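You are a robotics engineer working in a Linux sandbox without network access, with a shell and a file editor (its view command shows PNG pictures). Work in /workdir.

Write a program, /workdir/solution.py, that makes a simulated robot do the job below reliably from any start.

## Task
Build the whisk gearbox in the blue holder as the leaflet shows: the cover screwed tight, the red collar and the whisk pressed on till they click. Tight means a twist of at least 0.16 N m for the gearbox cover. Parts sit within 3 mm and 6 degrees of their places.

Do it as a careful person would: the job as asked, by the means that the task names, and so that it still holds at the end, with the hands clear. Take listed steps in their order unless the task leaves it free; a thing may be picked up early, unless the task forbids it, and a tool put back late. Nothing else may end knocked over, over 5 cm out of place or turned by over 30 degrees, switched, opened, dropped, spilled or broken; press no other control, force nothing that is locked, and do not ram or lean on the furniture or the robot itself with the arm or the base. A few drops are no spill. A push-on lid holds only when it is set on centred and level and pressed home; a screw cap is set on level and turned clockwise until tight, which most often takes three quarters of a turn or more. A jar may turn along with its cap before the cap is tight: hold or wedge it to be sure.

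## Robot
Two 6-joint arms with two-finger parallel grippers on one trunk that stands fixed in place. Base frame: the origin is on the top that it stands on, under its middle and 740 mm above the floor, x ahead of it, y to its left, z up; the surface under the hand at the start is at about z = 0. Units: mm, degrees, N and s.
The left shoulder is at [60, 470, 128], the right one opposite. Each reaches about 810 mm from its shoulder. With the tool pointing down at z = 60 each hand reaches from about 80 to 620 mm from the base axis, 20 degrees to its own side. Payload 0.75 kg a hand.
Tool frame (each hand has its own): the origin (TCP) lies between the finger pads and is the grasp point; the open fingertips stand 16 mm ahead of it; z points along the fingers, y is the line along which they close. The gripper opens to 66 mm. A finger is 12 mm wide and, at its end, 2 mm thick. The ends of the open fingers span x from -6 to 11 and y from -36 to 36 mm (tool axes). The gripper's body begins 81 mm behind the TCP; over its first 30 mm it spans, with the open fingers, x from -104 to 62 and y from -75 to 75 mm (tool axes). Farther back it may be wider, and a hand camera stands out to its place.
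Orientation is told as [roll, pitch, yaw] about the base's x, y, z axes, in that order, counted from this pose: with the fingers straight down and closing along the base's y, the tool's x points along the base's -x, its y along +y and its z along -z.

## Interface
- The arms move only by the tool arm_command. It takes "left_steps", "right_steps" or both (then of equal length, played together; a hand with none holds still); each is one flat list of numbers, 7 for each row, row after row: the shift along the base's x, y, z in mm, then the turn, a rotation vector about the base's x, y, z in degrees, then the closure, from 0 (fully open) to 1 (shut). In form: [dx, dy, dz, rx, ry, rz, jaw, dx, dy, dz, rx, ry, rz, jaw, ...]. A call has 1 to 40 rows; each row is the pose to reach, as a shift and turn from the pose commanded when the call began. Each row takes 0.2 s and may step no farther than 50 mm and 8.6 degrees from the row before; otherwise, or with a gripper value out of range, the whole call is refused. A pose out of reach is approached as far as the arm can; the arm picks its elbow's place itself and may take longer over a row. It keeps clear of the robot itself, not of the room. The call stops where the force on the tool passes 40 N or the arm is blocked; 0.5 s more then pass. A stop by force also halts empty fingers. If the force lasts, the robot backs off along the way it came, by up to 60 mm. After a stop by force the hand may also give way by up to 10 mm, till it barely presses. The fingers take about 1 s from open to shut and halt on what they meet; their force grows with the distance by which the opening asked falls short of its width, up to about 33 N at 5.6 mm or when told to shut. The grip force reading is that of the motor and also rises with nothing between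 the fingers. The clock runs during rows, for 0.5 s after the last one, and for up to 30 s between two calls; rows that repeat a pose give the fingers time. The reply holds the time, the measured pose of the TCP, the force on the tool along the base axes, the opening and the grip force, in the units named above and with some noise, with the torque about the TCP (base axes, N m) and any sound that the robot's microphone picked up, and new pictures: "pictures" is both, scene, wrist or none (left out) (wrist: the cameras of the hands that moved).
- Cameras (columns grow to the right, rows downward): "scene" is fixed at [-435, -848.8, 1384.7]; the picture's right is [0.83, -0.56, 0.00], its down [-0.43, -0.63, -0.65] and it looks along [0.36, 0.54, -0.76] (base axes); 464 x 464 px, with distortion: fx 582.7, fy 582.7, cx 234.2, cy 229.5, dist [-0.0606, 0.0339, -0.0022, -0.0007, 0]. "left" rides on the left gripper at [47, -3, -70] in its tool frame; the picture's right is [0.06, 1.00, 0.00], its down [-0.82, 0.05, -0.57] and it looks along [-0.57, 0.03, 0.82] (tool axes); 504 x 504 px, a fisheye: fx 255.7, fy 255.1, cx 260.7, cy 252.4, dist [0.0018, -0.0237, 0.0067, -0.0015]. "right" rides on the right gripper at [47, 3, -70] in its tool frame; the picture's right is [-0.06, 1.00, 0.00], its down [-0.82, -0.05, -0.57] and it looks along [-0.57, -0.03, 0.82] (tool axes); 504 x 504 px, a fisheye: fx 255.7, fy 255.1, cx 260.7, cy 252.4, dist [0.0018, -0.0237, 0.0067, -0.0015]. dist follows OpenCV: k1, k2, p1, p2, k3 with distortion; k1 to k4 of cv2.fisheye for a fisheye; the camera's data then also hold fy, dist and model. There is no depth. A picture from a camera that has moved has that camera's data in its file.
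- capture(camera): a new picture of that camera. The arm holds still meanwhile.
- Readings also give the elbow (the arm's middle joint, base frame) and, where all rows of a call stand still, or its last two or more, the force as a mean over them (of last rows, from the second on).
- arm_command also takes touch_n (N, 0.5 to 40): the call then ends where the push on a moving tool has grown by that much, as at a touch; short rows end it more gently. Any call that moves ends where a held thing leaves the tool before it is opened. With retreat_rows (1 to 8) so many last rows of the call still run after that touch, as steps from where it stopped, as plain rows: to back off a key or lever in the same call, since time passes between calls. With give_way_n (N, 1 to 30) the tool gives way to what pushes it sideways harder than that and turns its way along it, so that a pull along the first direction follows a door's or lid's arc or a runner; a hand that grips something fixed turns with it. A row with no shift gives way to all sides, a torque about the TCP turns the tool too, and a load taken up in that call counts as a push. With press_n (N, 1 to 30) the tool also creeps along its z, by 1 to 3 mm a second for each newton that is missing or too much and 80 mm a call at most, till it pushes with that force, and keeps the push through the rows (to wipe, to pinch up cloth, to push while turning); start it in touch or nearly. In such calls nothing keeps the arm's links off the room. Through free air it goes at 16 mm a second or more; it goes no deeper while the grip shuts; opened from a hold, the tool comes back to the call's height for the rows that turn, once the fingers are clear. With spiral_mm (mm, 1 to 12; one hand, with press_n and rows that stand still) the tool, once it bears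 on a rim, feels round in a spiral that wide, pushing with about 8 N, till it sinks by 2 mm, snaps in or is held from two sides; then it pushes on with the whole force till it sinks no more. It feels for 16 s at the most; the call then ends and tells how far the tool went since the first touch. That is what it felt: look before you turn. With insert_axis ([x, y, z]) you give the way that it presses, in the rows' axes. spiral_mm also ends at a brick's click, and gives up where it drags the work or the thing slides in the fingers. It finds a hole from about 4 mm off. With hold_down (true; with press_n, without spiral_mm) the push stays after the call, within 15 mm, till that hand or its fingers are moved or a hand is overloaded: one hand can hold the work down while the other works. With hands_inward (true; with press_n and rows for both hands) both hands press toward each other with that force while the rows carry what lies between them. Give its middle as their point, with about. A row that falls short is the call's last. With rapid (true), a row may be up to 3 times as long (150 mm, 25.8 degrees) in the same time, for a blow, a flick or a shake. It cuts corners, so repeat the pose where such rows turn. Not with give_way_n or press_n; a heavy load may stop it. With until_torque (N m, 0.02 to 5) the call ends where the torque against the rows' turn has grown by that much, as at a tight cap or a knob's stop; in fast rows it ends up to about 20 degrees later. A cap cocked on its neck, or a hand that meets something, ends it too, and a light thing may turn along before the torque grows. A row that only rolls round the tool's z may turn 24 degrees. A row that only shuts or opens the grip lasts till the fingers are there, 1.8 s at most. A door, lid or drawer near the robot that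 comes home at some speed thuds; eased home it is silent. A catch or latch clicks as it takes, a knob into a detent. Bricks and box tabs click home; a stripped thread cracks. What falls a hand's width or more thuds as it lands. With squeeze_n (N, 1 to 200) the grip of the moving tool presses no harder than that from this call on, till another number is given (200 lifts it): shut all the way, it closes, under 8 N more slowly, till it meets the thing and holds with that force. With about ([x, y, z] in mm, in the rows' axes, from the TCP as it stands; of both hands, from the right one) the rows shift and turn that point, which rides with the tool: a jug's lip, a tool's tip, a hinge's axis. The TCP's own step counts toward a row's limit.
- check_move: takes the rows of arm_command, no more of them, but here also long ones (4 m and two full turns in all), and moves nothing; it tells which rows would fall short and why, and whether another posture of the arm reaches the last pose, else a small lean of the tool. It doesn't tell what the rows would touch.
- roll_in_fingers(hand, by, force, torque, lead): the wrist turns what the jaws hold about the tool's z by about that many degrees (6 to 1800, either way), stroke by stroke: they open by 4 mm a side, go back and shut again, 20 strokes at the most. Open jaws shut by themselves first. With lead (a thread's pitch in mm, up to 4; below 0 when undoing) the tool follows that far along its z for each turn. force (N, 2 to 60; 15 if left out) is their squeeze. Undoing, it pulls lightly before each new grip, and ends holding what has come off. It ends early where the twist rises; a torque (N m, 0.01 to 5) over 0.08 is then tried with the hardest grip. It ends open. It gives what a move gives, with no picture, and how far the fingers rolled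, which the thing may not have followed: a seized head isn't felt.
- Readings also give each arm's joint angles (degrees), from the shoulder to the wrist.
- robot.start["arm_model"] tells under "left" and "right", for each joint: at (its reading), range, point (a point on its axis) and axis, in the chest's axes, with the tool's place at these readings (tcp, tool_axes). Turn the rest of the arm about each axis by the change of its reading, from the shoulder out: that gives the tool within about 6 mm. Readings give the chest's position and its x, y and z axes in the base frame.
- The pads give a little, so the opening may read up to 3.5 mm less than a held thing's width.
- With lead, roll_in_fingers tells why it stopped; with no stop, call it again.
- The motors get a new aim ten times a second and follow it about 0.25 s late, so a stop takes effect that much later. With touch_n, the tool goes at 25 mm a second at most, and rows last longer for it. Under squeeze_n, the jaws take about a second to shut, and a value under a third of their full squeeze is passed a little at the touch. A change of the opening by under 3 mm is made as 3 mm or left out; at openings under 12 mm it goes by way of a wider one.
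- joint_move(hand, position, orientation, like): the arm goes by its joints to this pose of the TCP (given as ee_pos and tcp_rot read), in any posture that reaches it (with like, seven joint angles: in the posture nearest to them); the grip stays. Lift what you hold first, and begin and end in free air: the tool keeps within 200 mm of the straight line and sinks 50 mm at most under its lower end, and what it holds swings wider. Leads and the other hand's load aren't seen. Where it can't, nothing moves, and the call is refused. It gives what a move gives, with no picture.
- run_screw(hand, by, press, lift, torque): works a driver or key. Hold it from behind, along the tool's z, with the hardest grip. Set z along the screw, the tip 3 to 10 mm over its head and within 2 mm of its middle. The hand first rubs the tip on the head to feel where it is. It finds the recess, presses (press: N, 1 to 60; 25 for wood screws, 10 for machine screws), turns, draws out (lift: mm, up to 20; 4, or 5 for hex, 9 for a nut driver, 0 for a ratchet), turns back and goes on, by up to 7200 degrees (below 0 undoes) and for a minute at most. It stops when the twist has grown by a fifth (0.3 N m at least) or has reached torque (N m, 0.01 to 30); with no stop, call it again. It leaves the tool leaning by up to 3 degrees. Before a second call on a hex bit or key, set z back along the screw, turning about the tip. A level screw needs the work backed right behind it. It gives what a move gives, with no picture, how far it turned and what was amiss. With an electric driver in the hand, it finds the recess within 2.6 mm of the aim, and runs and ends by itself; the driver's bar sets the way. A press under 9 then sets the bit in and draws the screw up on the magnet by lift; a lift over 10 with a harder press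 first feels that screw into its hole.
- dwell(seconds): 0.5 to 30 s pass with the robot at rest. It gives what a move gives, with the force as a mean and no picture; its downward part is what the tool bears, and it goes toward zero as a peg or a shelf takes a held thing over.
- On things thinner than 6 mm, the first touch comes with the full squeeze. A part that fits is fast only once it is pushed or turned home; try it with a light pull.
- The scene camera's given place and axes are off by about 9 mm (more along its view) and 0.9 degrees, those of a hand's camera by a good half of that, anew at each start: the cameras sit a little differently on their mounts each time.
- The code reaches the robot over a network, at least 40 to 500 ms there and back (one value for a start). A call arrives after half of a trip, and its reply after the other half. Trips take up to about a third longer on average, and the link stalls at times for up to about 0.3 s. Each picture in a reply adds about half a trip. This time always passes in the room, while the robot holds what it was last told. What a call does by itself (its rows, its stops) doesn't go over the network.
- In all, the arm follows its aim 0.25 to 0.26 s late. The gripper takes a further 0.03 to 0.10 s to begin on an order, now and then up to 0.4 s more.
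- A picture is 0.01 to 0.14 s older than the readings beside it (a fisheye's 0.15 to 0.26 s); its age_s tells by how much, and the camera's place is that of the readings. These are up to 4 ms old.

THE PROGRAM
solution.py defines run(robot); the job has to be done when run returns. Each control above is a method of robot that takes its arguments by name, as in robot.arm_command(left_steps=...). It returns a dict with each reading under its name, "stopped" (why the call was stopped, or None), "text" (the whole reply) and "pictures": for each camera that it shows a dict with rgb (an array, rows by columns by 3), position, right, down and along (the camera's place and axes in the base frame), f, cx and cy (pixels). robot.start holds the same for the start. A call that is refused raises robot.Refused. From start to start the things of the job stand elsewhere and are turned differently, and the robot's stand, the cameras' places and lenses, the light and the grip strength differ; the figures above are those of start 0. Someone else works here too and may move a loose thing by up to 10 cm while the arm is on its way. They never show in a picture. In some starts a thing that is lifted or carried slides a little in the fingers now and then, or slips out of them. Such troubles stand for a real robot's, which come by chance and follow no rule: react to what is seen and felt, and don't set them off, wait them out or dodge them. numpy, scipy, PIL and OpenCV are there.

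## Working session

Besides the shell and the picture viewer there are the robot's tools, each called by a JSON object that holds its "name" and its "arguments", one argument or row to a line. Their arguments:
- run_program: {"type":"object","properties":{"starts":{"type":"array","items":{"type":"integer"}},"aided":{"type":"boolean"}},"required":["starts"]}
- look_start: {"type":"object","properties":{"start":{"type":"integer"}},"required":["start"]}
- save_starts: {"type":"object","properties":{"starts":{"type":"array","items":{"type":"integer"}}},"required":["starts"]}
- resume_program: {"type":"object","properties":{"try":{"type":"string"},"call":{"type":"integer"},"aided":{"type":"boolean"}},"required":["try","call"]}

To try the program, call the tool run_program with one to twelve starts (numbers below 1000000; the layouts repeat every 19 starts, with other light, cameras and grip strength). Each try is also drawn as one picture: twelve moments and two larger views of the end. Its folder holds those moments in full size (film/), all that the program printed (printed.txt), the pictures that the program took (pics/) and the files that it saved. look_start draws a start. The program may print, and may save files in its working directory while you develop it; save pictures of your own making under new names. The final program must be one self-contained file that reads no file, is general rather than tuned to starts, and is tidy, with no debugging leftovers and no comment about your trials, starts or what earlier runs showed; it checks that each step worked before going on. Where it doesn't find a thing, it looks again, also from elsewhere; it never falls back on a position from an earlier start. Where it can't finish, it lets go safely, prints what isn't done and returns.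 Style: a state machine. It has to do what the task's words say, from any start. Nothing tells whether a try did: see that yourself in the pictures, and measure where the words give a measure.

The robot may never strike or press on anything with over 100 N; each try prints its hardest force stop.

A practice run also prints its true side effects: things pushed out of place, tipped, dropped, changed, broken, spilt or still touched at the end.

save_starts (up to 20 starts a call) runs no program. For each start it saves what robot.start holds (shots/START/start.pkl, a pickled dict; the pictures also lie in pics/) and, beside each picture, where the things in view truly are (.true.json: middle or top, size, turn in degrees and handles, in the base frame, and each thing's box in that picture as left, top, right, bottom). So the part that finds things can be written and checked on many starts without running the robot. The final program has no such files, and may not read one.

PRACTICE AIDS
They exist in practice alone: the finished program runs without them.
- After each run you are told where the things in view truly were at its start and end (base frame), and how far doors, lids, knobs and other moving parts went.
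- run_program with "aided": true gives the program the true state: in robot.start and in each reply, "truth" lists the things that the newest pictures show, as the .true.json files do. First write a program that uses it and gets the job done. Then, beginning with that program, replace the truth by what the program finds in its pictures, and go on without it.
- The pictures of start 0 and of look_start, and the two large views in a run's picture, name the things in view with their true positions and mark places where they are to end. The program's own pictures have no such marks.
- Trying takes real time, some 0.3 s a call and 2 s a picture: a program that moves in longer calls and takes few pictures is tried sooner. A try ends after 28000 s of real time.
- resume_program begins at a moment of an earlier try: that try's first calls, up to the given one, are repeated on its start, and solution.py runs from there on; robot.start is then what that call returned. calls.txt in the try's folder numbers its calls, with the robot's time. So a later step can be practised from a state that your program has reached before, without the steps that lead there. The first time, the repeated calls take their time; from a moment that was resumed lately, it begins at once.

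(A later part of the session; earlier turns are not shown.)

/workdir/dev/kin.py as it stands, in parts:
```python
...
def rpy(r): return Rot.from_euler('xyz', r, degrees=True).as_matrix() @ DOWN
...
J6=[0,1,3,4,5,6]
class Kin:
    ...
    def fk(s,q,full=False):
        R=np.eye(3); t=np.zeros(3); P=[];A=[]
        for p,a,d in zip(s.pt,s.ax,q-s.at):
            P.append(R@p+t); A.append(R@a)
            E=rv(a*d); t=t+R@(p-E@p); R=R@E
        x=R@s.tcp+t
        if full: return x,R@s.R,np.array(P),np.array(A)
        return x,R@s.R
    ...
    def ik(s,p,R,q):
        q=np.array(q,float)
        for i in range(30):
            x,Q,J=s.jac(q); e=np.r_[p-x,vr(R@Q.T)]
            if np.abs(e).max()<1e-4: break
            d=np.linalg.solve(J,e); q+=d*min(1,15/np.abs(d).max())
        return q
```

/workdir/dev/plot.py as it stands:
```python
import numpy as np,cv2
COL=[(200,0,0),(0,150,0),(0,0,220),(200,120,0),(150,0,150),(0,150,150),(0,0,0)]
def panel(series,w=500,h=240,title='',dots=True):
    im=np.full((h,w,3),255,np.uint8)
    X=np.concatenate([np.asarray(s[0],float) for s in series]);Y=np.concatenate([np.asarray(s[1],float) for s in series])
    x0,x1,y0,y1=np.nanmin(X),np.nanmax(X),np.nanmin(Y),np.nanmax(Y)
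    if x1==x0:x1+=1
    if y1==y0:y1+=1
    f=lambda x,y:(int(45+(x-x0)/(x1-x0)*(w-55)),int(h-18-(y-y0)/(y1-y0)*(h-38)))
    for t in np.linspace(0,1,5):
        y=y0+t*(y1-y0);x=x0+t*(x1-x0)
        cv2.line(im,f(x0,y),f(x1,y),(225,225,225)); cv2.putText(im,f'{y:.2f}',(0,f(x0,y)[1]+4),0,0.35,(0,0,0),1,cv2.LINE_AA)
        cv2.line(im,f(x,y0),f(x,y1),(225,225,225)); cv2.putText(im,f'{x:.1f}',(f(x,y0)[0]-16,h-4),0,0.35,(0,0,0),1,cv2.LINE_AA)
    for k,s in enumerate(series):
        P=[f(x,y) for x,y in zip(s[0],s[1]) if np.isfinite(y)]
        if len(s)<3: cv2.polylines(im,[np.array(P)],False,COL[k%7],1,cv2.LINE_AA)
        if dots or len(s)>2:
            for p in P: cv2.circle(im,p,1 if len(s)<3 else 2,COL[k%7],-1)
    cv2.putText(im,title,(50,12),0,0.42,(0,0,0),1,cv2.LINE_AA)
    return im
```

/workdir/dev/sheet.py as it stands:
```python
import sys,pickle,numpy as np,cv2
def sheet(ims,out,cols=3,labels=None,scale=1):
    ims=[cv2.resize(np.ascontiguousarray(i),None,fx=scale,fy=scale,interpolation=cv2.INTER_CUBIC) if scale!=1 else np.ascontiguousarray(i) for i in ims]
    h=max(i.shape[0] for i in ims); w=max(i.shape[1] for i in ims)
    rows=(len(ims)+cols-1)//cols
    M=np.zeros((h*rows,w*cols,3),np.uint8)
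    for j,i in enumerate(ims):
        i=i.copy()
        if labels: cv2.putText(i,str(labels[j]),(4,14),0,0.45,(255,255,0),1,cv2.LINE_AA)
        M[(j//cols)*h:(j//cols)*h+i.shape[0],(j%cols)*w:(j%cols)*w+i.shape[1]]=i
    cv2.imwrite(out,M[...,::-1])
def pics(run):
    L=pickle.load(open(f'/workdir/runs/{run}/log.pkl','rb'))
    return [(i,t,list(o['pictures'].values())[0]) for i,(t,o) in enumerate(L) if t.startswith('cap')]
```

{"name": "run_program", "arguments": {
  "starts": [5]
}}

```text
start 5: the program ran to its end; ended at 64 s after 43 calls; force stops 0; side effects: none; picture: runs/010_start5/film.png
truly, at the start (base frame, mm): brass pinion middle [461.0, 98.0, 9.0], turned 29.0 degrees; yellow bell gear middle [188.0, -182.0, 17.0], turned -109.0 degrees; pin deck middle [156.0, -276.0, 17.0], turned -109.0 degrees; spindle gear middle [278.0, -212.0, 24.0], turned -109.0 degrees; brass bush middle [217.0, 325.0, 9.0], turned -72.0 degrees; spindle bearing middle [237.0, 263.0, 8.0], turned -72.0 degrees; white planet gear middle [99.0, 286.0, 9.0], turned -72.0 degrees; black planet gear middle [158.0, 306.0, 9.0], turned -72.0 degrees; white planet gear middle [119.0, 224.0, 9.0], turned -72.0 degrees; black planet gear middle [178.0, 244.0, 9.0], turned -72.0 degrees; white planet gear middle [140.0, 163.0, 9.0], turned -72.0 degrees; black planet gear middle [199.0, 182.0, 9.0], turned -72.0 degrees; gearbox cover middle [246.0, -307.0, 38.0], turned -109.0 degrees; nose collar middle [258.0, 201.0, 9.0], turned -72.0 degrees; wire whisk middle [347.0, -44.0, 24.0], turned 61.0 degrees; gear base middle [250.0, 10.0, 26.0], turned -90.0 degrees
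truly, at the end (base frame, mm): brass pinion middle [461.0, 98.0, 9.0], turned 29.0 degrees; yellow bell gear middle [188.0, -182.0, 17.0], turned -109.0 degrees; pin deck middle [156.0, -276.0, 17.0], turned -109.0 degrees; spindle gear middle [278.0, -212.0, 24.0], turned -109.0 degrees; brass bush middle [217.0, 325.0, 9.0], turned -72.0 degrees; spindle bearing middle [237.0, 263.0, 8.0], turned -72.0 degrees; white planet gear middle [99.0, 286.0, 9.0], turned -72.0 degrees; black planet gear middle [158.0, 306.0, 9.0], turned -72.0 degrees; white planet gear middle [119.0, 224.0, 9.0], turned -72.0 degrees; black planet gear middle [178.0, 244.0, 9.0], turned -72.0 degrees; white planet gear middle [140.0, 163.0, 9.0], turned -72.0 degrees; black planet gear middle [199.0, 182.0, 9.0], turned -72.0 degrees; gearbox cover middle [246.0, -307.0, 38.0], turned -109.0 degrees; nose collar middle [258.0, 201.0, 9.0], turned -72.0 degrees; wire whisk middle [347.0, -44.0, 24.0], turned 61.0 degrees; whisk block middle [375.0, 10.0, 9.0], turned -90.0 degrees
```

```bash
cd /workdir; cat runs/010_start5/out.txt
```

```text
degauss 6.9 [329.6 115.2  93.5] -0.42  0.85 -0.01  1.04  0.01 -0.73 [ 4.5 -5.4 -0.1] [0.06, 0.1, 0.02]
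zero1 7.7 [329.6 115.3  93.5] -0.43  0.83  0.01  1.04  0.00 -0.74 [ 4.2 -5.4  0.5] [0.03, 0.1, 0.03]
zero1 8.5 [329.5 115.3  93.5] -0.42  0.82  0.03  1.04 -0.01 -0.73 [ 3.3 -4.5  0.3] [0.05, 0.07, 0.0]
zero1 9.2 [329.5 115.4  93.5] -0.42  0.81  0.05  1.04 -0.01 -0.73 [ 3.7 -5.1 -0.2] [0.08, 0.08, 0.04]
zero1 10.0 [329.5 115.4  93.6] -0.42  0.80  0.04  1.04  0.00 -0.73 [ 2.7 -4.  -0.1] [0.01, 0.09, 0.01]
zero1 10.8 [329.5 115.5  93.6] -0.43  0.79  0.06  1.04 -0.01 -0.74 [ 3.4 -3.1  0. ] [0.03, 0.05, 0.02]
zero4 12.2 [329.5 115.6  93.6] -0.44  0.77  0.09  1.04 -0.01 -0.75 [ 2.8 -4.8  0. ] [-0.01, 0.09, 0.01]
zero4 13.6 [329.4 115.6  93.7] -0.43  0.76  0.09  1.04 -0.00 -0.74 [ 1.9 -4.5 -1.2] [0.01, 0.12, 0.04]
zero4 14.9 [329.4 115.7  93.7] -0.44  0.74  0.12  1.04 -0.01 -0.75 [ 2.2 -3.6 -0.4] [0.0, 0.06, 0.01]
dwell 16.4 [329.2 115.7  94. ] -0.42  0.70  0.12  1.04  0.02 -0.73 [ 2.  -2.9 -1. ] [0.01, 0.04, 0.03]
dwell 18.0 [329.2 115.7  94. ] -0.42  0.70  0.12  1.04  0.02 -0.73 [ 1.8 -2.9  0.1] [0.04, 0.09, 0.03]
dwell 19.6 [329.2 115.8  94.1] -0.43  0.68  0.13  1.04  0.03 -0.74 [ 1.6 -3.4 -0.5] [0.02, 0.04, 0.04]
degauss 22.1 [328.6 116.9  98.3] -0.45  0.21  0.03  1.03  0.61 -0.95 [-0.9  0.2  0. ] [-0.25, -0.13, -0.01]
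zero1 22.9 [328.5 116.9  98.4] -0.44  0.19  0.04  1.03  0.62 -0.94 [ 0.   0.4 -0.8] [-0.16, -0.09, 0.01]
zero1 23.7 [328.5 116.9  98.4] -0.44  0.19  0.04  1.03  0.62 -0.94 [ 0.9  0.1 -1.5] [-0.18, -0.1, 0.02]
zero1 24.4 [328.5 116.9  98.4] -0.44  0.19  0.04  1.03  0.62 -0.94 [ 0.7 -0.5 -0.2] [-0.17, -0.09, 0.0]
zero1 25.2 [328.5 116.9  98.4] -0.44  0.19  0.04  1.03  0.62 -0.94 [ 0.2 -0.1 -0.7] [-0.14, -0.09, 0.0]
zero1 25.9 [328.4 116.9  98.5] -0.43  0.17  0.04  1.03  0.63 -0.93 [ 0.9 -0.2 -1.3] [-0.09, -0.08, 0.01]
zero4 27.3 [328.4 116.9  98.5] -0.43  0.17  0.04  1.03  0.63 -0.93 [ 0.5  0.2 -0.4] [-0.17, -0.07, 0.02]
zero4 28.7 [328.3 116.9  98.5] -0.42  0.16  0.06  1.03  0.63 -0.92 [-0.3 -0.8 -0.4] [-0.12, -0.05, 0.0]
zero4 30.0 [328.3 116.9  98.6] -0.42  0.16  0.05  1.03  0.64 -0.92 [-0.6 -0.2 -1.2] [-0.11, -0.04, -0.01]
dwell 31.6 [328.3 116.9  98.6] -0.42  0.16  0.05  1.03  0.64 -0.92 [ 0.2 -0.1 -1.1] [-0.14, -0.08, -0.04]
dwell 33.1 [328.2 116.9  98.6] -0.40  0.21 -0.03  1.00  0.76 -0.88 [ 0.9  0.3 -1.2] [-0.13, -0.05, 0.01]
dwell 34.7 [328.2 116.9  98.7] -0.40  0.20 -0.04  1.00  0.78 -0.88 [ 0.2 -0.6 -0.2] [-0.08, -0.04, 0.0]
up 36.6 [330.7 117.  105.9] -0.68 -0.67 -0.13  1.05  0.61 -1.19 [-0.2  0.5  2.4] [-0.12, -0.16, -0.02]
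up 38.6 [332.2 116.9 105. ] -0.85 -0.56 -0.12  1.12  0.30 -1.28 [ 0.  -1.1  2.1] [-0.14, -0.23, -0.07]
up 40.6 [329.5 117.  103.4] -0.46 -0.65  0.33  0.83  0.15 -0.90 [ 0.9 -0.6  3.2] [-0.07, -0.19, -0.05]
up 42.5 [329.5 115.4 105.2] -0.40 -0.62 -0.07  0.99  0.36 -0.59 [ 0.6 -0.4  2.3] [-0.1, -0.21, -0.01]
dwell 45.1 [329.  115.9 104.4] -0.41 -0.56  0.00  1.02  0.45 -0.61 [-0.9  0.9  2.3] [-0.11, -0.21, -0.03]
down 47.0 [324.6 118.6  89.2] -0.30  0.99  0.66  1.33  0.64 -0.58 [ 2.8 -3.8 -3.4] [0.13, 0.25, 0.01]
down 49.0 [326.  119.3  89.8] -0.38  0.89  0.69  1.06  0.53 -0.58 [ 3.8 -4.  -3.2] [0.12, 0.2, 0.02]
down 51.0 [323.2 119.9  87.7] -0.25  0.81  1.25  1.30  0.33 -0.62 [-0.3 -0.7 -3.6] [0.01, 0.12, 0.09]
down 52.9 [325.9 120.9  87.4] -0.48  1.07  0.91  1.02  0.55 -0.87 [ 1.4 -1.2 -3.6] [0.22, 0.11, -0.01]
dwell 55.5 [326.3 120.5  88.5] -0.48  0.96  0.85  0.99  0.49 -0.76 [ 0.  -0.9 -2.5] [0.1, -0.02, -0.02]
low 56.4 [329.7 117.1  49.8] -0.56 -0.53 -0.13  1.05  0.97 -0.91 [ 1.  -1.4  3.3] [0.2, 0.07, -0.03]
touch 58.8 [329.1 117.4  16. ] -0.58 -1.85 -0.35  1.25  2.46 -1.42 [ 3.1 -3.   1.6] [-0.21, 0.06, 0.01]
stopped in row 9 (left hand): the force on the tool changed by as much as was asked; the commanded pose now lies on the row's line, as far along as the tool got ["stopped in row 9 (left hand): the force on the tool changed by as much as was asked; the commanded pose now lies on the row's line, as far along as the tool got"]
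zero 59.8 [328.2 118.7  16.2] -0.58 -1.90 -0.31  1.22  2.87 -1.00 [ 0.  -1.1 -1.3] [-0.21, -0.12, 0.07]
press 62.3 [328.5 118.2  16.1] -0.57 -1.97 -0.18  1.21  2.50 -1.99 [0.9 0.2 7. ] [-0.03, 0.27, -0.1]
None []
zero 63.3 [328.5 118.2  16.1] -0.61 -1.95 -0.21  1.32  2.55 -1.99 [0.6 0.  6.3] [-0.07, 0.24, -0.14]
up40 64.4 [324.3 122.9  39.9] -0.55 -4.20 -1.56  1.24  7.82 -1.28 [ 0.1 -1.  -5.6] [-0.2, -0.09, 0.0]
```

```bash
cd /workdir/dev; python3 -c "
from kin import *
from plot import *
from sheet import *
np.set_printoptions(precision=3,suppress=True,linewidth=160)
ims=[]
for run,h in (('006_start5','right'),('008_start24','right'),('008_start5','left')):
    L=pickle.load(open(f'../runs/{run}/log.pkl','rb'))
    k=Kin(L[0][1],h); E=[];T=[]
    for t,o in L:
        if 'cmd' in o and o['cmd'][0]==h:
            q0=np.array(o[h+'_joint angles'])[J6]
            c=k.ik(*o['cmd'][1:],q0); m=k.ik(np.array(o[h+'_ee_pos']),rpy(o[h+'_tcp_rot']),q0)
            x,R,P,A=k.fk(m,True); tau=np.cross(A,(x-P)/1000)@o[h+'_force']+A@o[h+'_wrist_torque']
            E.append(c-m);T.append(tau)
    E=np.array(E);T=np.array(T)
    for j in range(6):
        ims.append(panel([(E[:,j],T[:,j],1)],255,230,f'{run} j{j}'))
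    print(run,[np.polyfit(E[:,j],T[:,j],1) for j in range(6)],np.percentile(T,[10,90],axis=0),sep='\n')
sheet(ims,'../v/a.png',6)
"
```

```text
006_start5
[array([-0.526, -0.025]), array([0.332, 0.208]), array([-3.655, -3.451]), array([-0.281,  0.098]), array([ 2.75 , -1.295]), array([-0.049, -0.003])]
[[-0.287 -0.988 -3.434 -0.109 -2.564 -0.023]
 [ 0.342  1.423  3.01   0.181  2.001  0.032]]
008_start24
[array([-0.138,  0.085]), array([0.046, 0.287]), array([-1.891, -0.905]), array([0.06 , 0.044]), array([0.764, 0.198]), array([-0.005,  0.004])]
[[-0.278 -0.404 -3.138 -0.155 -2.114 -0.039]
 [ 0.317  1.345  3.045  0.154  2.063  0.036]]
008_start5
[array([-0.027, -0.024]), array([0.091, 0.42 ]), array([-2.233, -1.538]), array([ 0.016, -0.02 ]), array([ 1.108, -0.018]), array([-0.015, -0.005])]
[[-0.338 -0.386 -2.732 -0.154 -2.115 -0.049]
 [ 0.218  1.453  3.369  0.081  2.456  0.033]]
```

View /workdir/v/a.png

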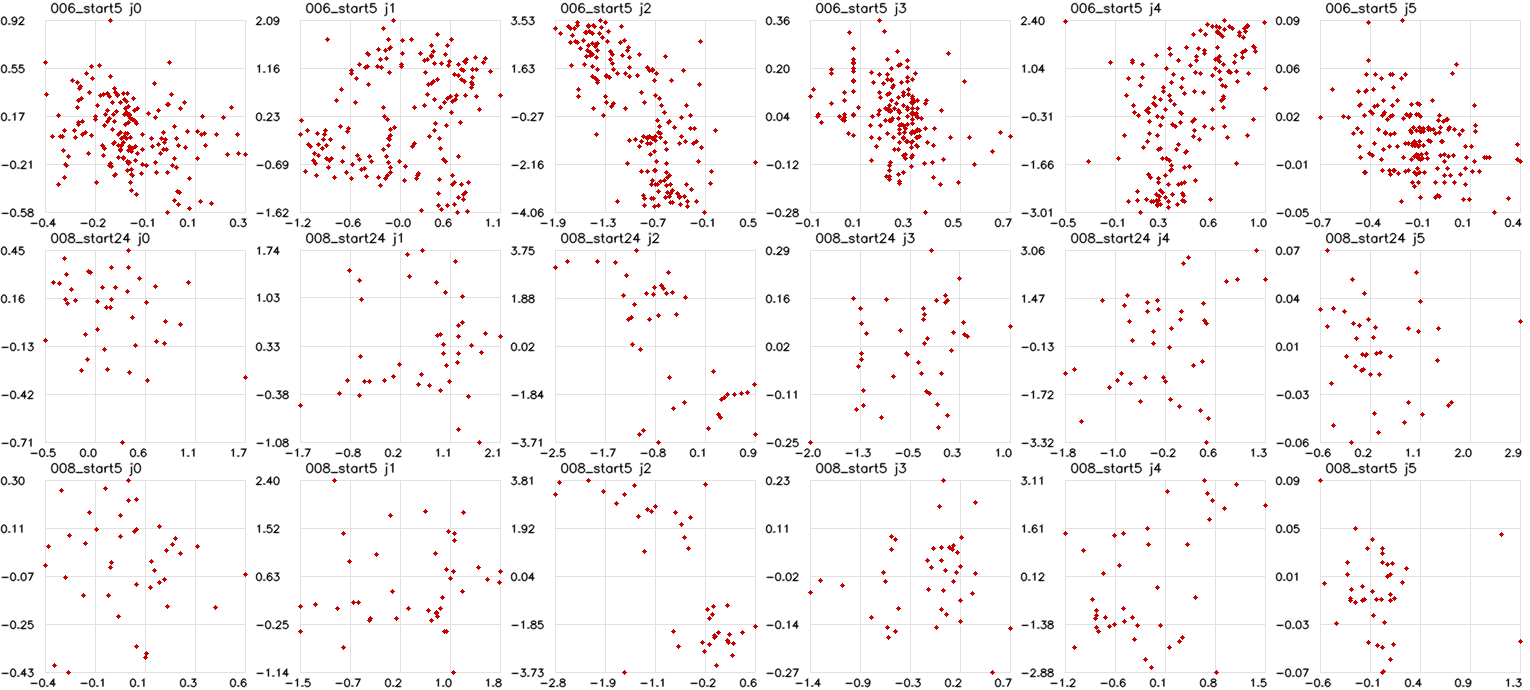

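```bash
cd /workdir/dev; python3 -c "
from kin import *
import pickle
np.set_printoptions(precision=2,suppress=True,linewidth=160)
L=pickle.load(open(f'../runs/006_start5/log.pkl','rb')); h='right'
k=Kin(L[0][1],h); E=[];T=[]
for t,o in L:
    if 'cmd' in o and o['cmd'][0]==h and abs(o['cmd'][1][1])<100:
        q0=np.array(o[h+'_joint angles'])[J6]
        c=k.ik(*o['cmd'][1:],q0); m=k.ik(np.array(o[h+'_ee_pos']),rpy(o[h+'_tcp_rot']),q0)
        E.append(c-m);T.append(o[h+'_force']+o[h+'_wrist_torque'])
E=np.array(E);T=np.array(T); x,R,P,A=k.fk(m,True)
r=np.array([x[0]-60,x[1]+470,0]); r/=np.linalg.norm(r); B=np.array([r,np.cross([0,0,1],r),[0,0,1]])
T=np.c_[T[:,:3]@B.T,T[:,3:]@B.T*10]
print('sd radial,tang,z | torque x10',T.std(0)); print(np.corrcoef(np.c_[E,T].T)[:6,6:]); print(np.corrcoef(T.T))
"
```

```text
sd radial,tang,z | torque x10 [8.94 0.51 1.94 0.57 2.3  0.25]
[[-0.09 -0.31  0.22  0.4   0.03  0.33]
 [-0.84 -0.14 -0.05  0.06 -0.48  0.11]
 [ 0.68  0.06  0.72  0.09  0.8   0.04]
 [ 0.12 -0.04 -0.12 -0.58 -0.07  0.08]
 [-0.55 -0.09 -0.67 -0.1  -0.78 -0.  ]
 [-0.03 -0.26  0.24  0.24  0.13  0.39]]
[[ 1.    0.12  0.51 -0.04  0.8  -0.05]
 [ 0.12  1.    0.01 -0.06  0.1  -0.1 ]
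 [ 0.51  0.01  1.    0.08  0.83  0.08]
 [-0.04 -0.06  0.08  1.    0.04 -0.13]
 [ 0.8   0.1   0.83  0.04  1.   -0.04]
 [-0.05 -0.1   0.08 -0.13 -0.04  1.  ]]
```

```bash
cd /workdir; ls; ls dev runs; wc -l dev/*.py
```

```text
dev
pics
runs
shots
solution.py
start0
v
dev:
__pycache__
ba.pkl
ba.py
ba2.pkl
ba2.py
ba3.pkl
ba3.py
base.py
cam.py
e1.py
e2.py
e3.py
e4.py
e5.py
edges.py
fing.py
kin.py
model.py
plot.py
sheet.py

runs:
002_start11
003_start4
004_start5
006_start5
007_start24
007_start5
008_start24
008_start5
009_start5
010_start5
   73 dev/ba.py
   32 dev/ba2.py
   44 dev/ba3.py
   32 dev/base.py
   32 dev/cam.py
   18 dev/e1.py
   33 dev/e2.py
   26 dev/e3.py
   45 dev/e4.py
   35 dev/e5.py
   45 dev/edges.py
   36 dev/fing.py
   33 dev/kin.py
   26 dev/model.py
   20 dev/plot.py
   14 dev/sheet.py
  544 total
```

```bash
cd /workdir/dev; cat kin.py cam.py edges.py base.py
```

```text
import numpy as np
from scipy.spatial.transform import Rotation as Rot
DOWN = np.diag([-1.0, 1.0, -1.0])
def rpy(r): return Rot.from_euler('xyz', r, degrees=True).as_matrix() @ DOWN
def rv(v): return Rot.from_rotvec(v, degrees=True).as_matrix()
def vr(R): return Rot.from_matrix(R).as_rotvec(degrees=True)
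J6=[0,1,3,4,5,6]
class Kin:
    def __init__(s,start,h):
        m=start['arm_model'][h]
        C=np.array(start['chest axes']).T; c=np.array(start['chest position'])
        s.at=np.array(m['at'])[J6]; s.rng=np.array(m['range'])[J6]
        s.pt=np.array(m['point'])[J6]@C.T+c; s.ax=np.array(m['axis'])[J6]@C.T
        s.ax/=np.linalg.norm(s.ax,axis=1)[:,None]
        s.tcp=C@np.array(m['tcp'])+c; s.R=Rot.from_matrix(C@np.array(m['tool_axes']).T).as_matrix()
    def fk(s,q,full=False):
        R=np.eye(3); t=np.zeros(3); P=[];A=[]
        for p,a,d in zip(s.pt,s.ax,q-s.at):
            P.append(R@p+t); A.append(R@a)
            E=rv(a*d); t=t+R@(p-E@p); R=R@E
        x=R@s.tcp+t
        if full: return x,R@s.R,np.array(P),np.array(A)
        return x,R@s.R
    def jac(s,q):
        x,R,P,A=s.fk(q,True)
        return x,R,np.vstack([np.cross(A,x-P).T*np.pi/180,A.T])
    def ik(s,p,R,q):
        q=np.array(q,float)
        for i in range(30):
            x,Q,J=s.jac(q); e=np.r_[p-x,vr(R@Q.T)]
            if np.abs(e).max()<1e-4: break
            d=np.linalg.solve(J,e); q+=d*min(1,15/np.abs(d).max())
        return q
import numpy as np, cv2
from kin import *
class View:
    def __init__(s, pic):
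        s.rgb = pic['rgb']; s.p = np.array(pic['position'], float)
        s.R = Rot.from_matrix(np.array([pic['right'], pic['down'], pic['along']]).T).as_matrix()
        s.f = np.array([pic['f'], pic.get('fy', pic['f'])]); s.c = np.array([pic['cx'], pic['cy']]); s.k = np.array(pic['dist']); s.fish = pic['model'] == 'fisheye'
        s.p0, s.R0 = s.p.copy(), s.R.copy()
        s.im = cv2.GaussianBlur(s.rgb.astype(np.float32), (0, 0), 0.6)
    def pix(s, X):
        if s.fish:
            r = np.hypot(X[..., 0], X[..., 1]) + 1e-9; t = np.arctan2(r, X[..., 2]); t2 = t*t; k = s.k
            return X[..., :2]*(t*(1+t2*(k[0]+t2*(k[1]+t2*(k[2]+t2*k[3]))))/r)[..., None]*s.f+s.c
        x = X[..., 0]/X[..., 2]; y = X[..., 1]/X[..., 2]; r2 = x*x+y*y; k1, k2, p1, p2, k3 = s.k
        g = 1+r2*(k1+r2*(k2+r2*k3))
        return np.stack([x*g+2*p1*x*y+p2*(r2+2*x*x), y*g+p1*(r2+2*y*y)+2*p2*x*y], -1)*s.f+s.c
    def project(s, P): return s.pix((np.asarray(P, float)-s.p)@s.R)
    def rays(s, uv):
        m = (np.asarray(uv, float)-s.c)/s.f; d = np.linalg.norm(m, axis=-1)+1e-9; t = d.copy(); k = s.k
        for _ in range(8): t2 = t*t; t = d/(1+t2*(k[0]+t2*(k[1]+t2*(k[2]+t2*k[3]))))
        return np.concatenate([m*(np.sin(t)/d)[..., None], np.cos(t)[..., None]], -1)@s.R.T
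    def on_plane(s, uv, z):
        r = s.rays(uv); return s.p+r*((z-s.p[2])/r[..., 2])[..., None]
    def top(s, c, z, half, res):
        g = np.arange(-half, half, res); X, Y = np.meshgrid(-g, -g, indexing='ij')
        uv = s.project(np.stack([c[0]+X, c[1]+Y, np.full_like(X, z)], -1)).astype(np.float32)
        return cv2.remap(s.rgb, uv[..., 0], uv[..., 1], cv2.INTER_CUBIC)
def grid(im, half, res, step=10):
    im = im.copy()
    for v in np.arange(-half, half, step):
        k = int(round((v+half)/res)); im[k, ::4] = (255, 255, 0) if v else (255, 0, 0); im[::4, k] = (255, 255, 0) if v else (255, 0, 0)
    return im
import numpy as np, cv2
from cam import *
BLUE=np.array([-.5,-.5,1.]); BRIGHT=np.ones(3)/3; RED=np.array([1.,-.5,-.5]); YEL=np.array([.5,.5,-1.]); GREEN=np.array([-.5,1,-.5])
def circle(r,z,n=48,c=(0,0),a0=0,a1=360):
    a=np.radians(a0+(a1-a0)*(np.arange(n)+.5)/n)
    return np.stack([c[0]+r*np.cos(a),c[1]+r*np.sin(a),np.full(n,z)],1),np.stack([-np.sin(a),np.cos(a),0*a],1)
def seg(a,b,n):
    a=np.array(a,float);b=np.array(b,float);t=((np.arange(n)+.5)/n)[:,None]
    return a+(b-a)*t,np.tile((b-a)/np.linalg.norm(b-a),(n,1))
def rect(a,b,z,cut,n=12,sides=(0,1,2,3)):
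    S=[seg((a,-b+cut,z),(a,b-cut,z),n),seg((a-cut,b,z),(-a+cut,b,z),n),seg((-a,b-cut,z),(-a,-b+cut,z),n),seg((-a+cut,-b,z),(a-cut,-b,z),n)]
    return np.vstack([S[k][0] for k in sides]),np.vstack([S[k][1] for k in sides])
def outward(T): return np.stack([T[:,1],-T[:,0],0*T[:,0]],1)
def facing(P,T,eye): return np.einsum('ij,ij->i',outward(T),eye-P)>0
def hid_cyl(P,eye,c,r,z0,z1):
    d=eye-P; t0=np.clip((z0-P[:,2])/d[:,2],0,1); t1=np.clip((z1-P[:,2])/d[:,2],0,1)
    q=P[:,:2]-c; t=np.clip(-np.einsum('ij,ij->i',q,d[:,:2])/(np.einsum('ij,ij->i',d[:,:2],d[:,:2])+1e-9),t0,t1)
    return (np.linalg.norm(q+d[:,:2]*t[:,None],axis=1)<r)&(z1>P[:,2]+.2)
def hid_box(P,eye,lo,hi):
    d=eye-P+1e-9; a=(np.array(lo)-P)/d; b=(np.array(hi)-P)/d
    t0=np.minimum(a,b).max(1); t1=np.maximum(a,b).min(1)
    return (t1>np.maximum(t0,0))&(hi[2]>P[:,2]+.2)
def normals(v,P,T):
    uv=v.project(P); t=v.project(P+.05*T)-uv; t/=np.linalg.norm(t,axis=1)[:,None]+1e-12
    return uv,np.stack([-t[:,1],t[:,0]],1)
def search(v,uv,n,W,reach,floor=4):
    s=np.arange(-reach-1.5,reach+1.51,.5); t=np.stack([n[:,1],-n[:,0]],1); prof=0
    for o in (-1,0,1):
        q=(uv[:,None]+s[None,:,None]*n[:,None]+o*t[:,None]).astype(np.float32)
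        prof=prof+cv2.remap(v.im,q[...,0],q[...,1],cv2.INTER_LINEAR,borderMode=cv2.BORDER_REPLICATE)/3
    g=prof[:,:-4]-prof[:,4:]; s=s[2:-2]
    free=~W.any(1); e=np.where(free[:,None],np.linalg.norm(g,axis=2)/1.7,np.einsum('ijk,ik->ij',g,W))
    pk=(e[:,1:-1]>=e[:,:-2])&(e[:,1:-1]>e[:,2:]); sc=np.where(pk,e[:,1:-1]*np.exp(-.5*(s[1:-1]/reach)**2),-1)
    k=sc.argmax(1)+1; i=np.arange(len(k)); a,b,c=e[i,k-1],e[i,k],e[i,k+1]
    off=s[k]+.25*(a-c)/np.minimum(a-2*b+c,-1e-6)
    return off,np.where((sc.max(1)>0)&(b>floor),b,0)
def finger_mask(v):
    g=v.rgb.max(2); m=np.zeros(g.shape,np.uint8)
    yy,xx=np.mgrid[:g.shape[0],:g.shape[1]]
    m[np.hypot(xx-v.c[0],yy-v.c[1])>255]=1; m[:3]=m[-3:]=1; m[:,:3]=m[:,-3:]=1
    for poly in ([(178,185),(190,230),(125,450),(0,500),(0,250)],[(328,185),(325,235),(385,450),(503,500),(503,250)]): cv2.fillPoly(m,[np.array(poly)],1)
    return m
def seen(v,uv):
    ok=(uv>2).all(1)&(uv<501).all(1); k=np.clip(np.nan_to_num(uv),0,503).astype(int)
    return ok&(v.mask[k[:,1],k[:,0]]==0)
import sys; sys.path.insert(0, '/workdir/dev')
import numpy as np, cv2, pickle, os, time
from kin import *
class Dev:
    def __init__(s, robot):
        s.r = robot; s.last = robot.start; s.log = [('start', robot.start)]
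        s.cmd = {h: (np.array(s.last[h+'_ee_pos']), rpy(s.last[h+'_tcp_rot'])) for h in ('left', 'right')}
        s.jaw = {'left': 0.0, 'right': 0.0}; s.quiet = False
    def pose(s, h): return np.array(s.last[h+'_ee_pos']), rpy(s.last[h+'_tcp_rot'])
    def rec(s, tag, o):
        s.last = o; s.log.append((tag, o)); return o
    def move(s, h, p, R=None, jaw=None, step=30, hold=0, check=True, **kw):
        p0, R0 = s.cmd[h]; R = R0 if R is None else R
        if jaw is not None: s.jaw[h] = jaw
        d = np.array(p, float) - p0; w = vr(R @ R0.T)
        n = int(max(1, np.ceil(np.linalg.norm(d)/step), np.ceil(np.linalg.norm(w)/7)))
        rows = [list(d*k/n)+list(w*k/n)+[s.jaw[h]] for k in range(1, n+1)]
        rows += [rows[-1]]*hold
        flat = {h+'_steps': [float(v) for r in rows for v in r]}
        if check:
            c = s.r.check_move(**flat)
            if 'fall short' in c['text']:
                print('SKIP', h, p, c['text']); return None
        o = s.rec('move', s.r.arm_command(**flat, **kw))
        s.cmd[h] = (np.array(p, float), R); o['cmd'] = (h,)+s.cmd[h]
        q, Q = s.pose(h)
        if not s.quiet: print(h, 'to', np.round(p, 1), 'err', np.round(q-p, 1), np.round(vr(Q@R.T), 1), 'F', o[h+'_force'], o['stopped'])
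        return o
    def cap(s, c, tag=''):
        o = s.r.capture(camera=c); o['state'] = {k: v for k, v in s.last.items() if k not in ('pictures', 'truth')}
        s.log.append(('cap '+tag, o)); return o
    def save(s): pickle.dump(s.log, open('log.pkl', 'wb'))
```

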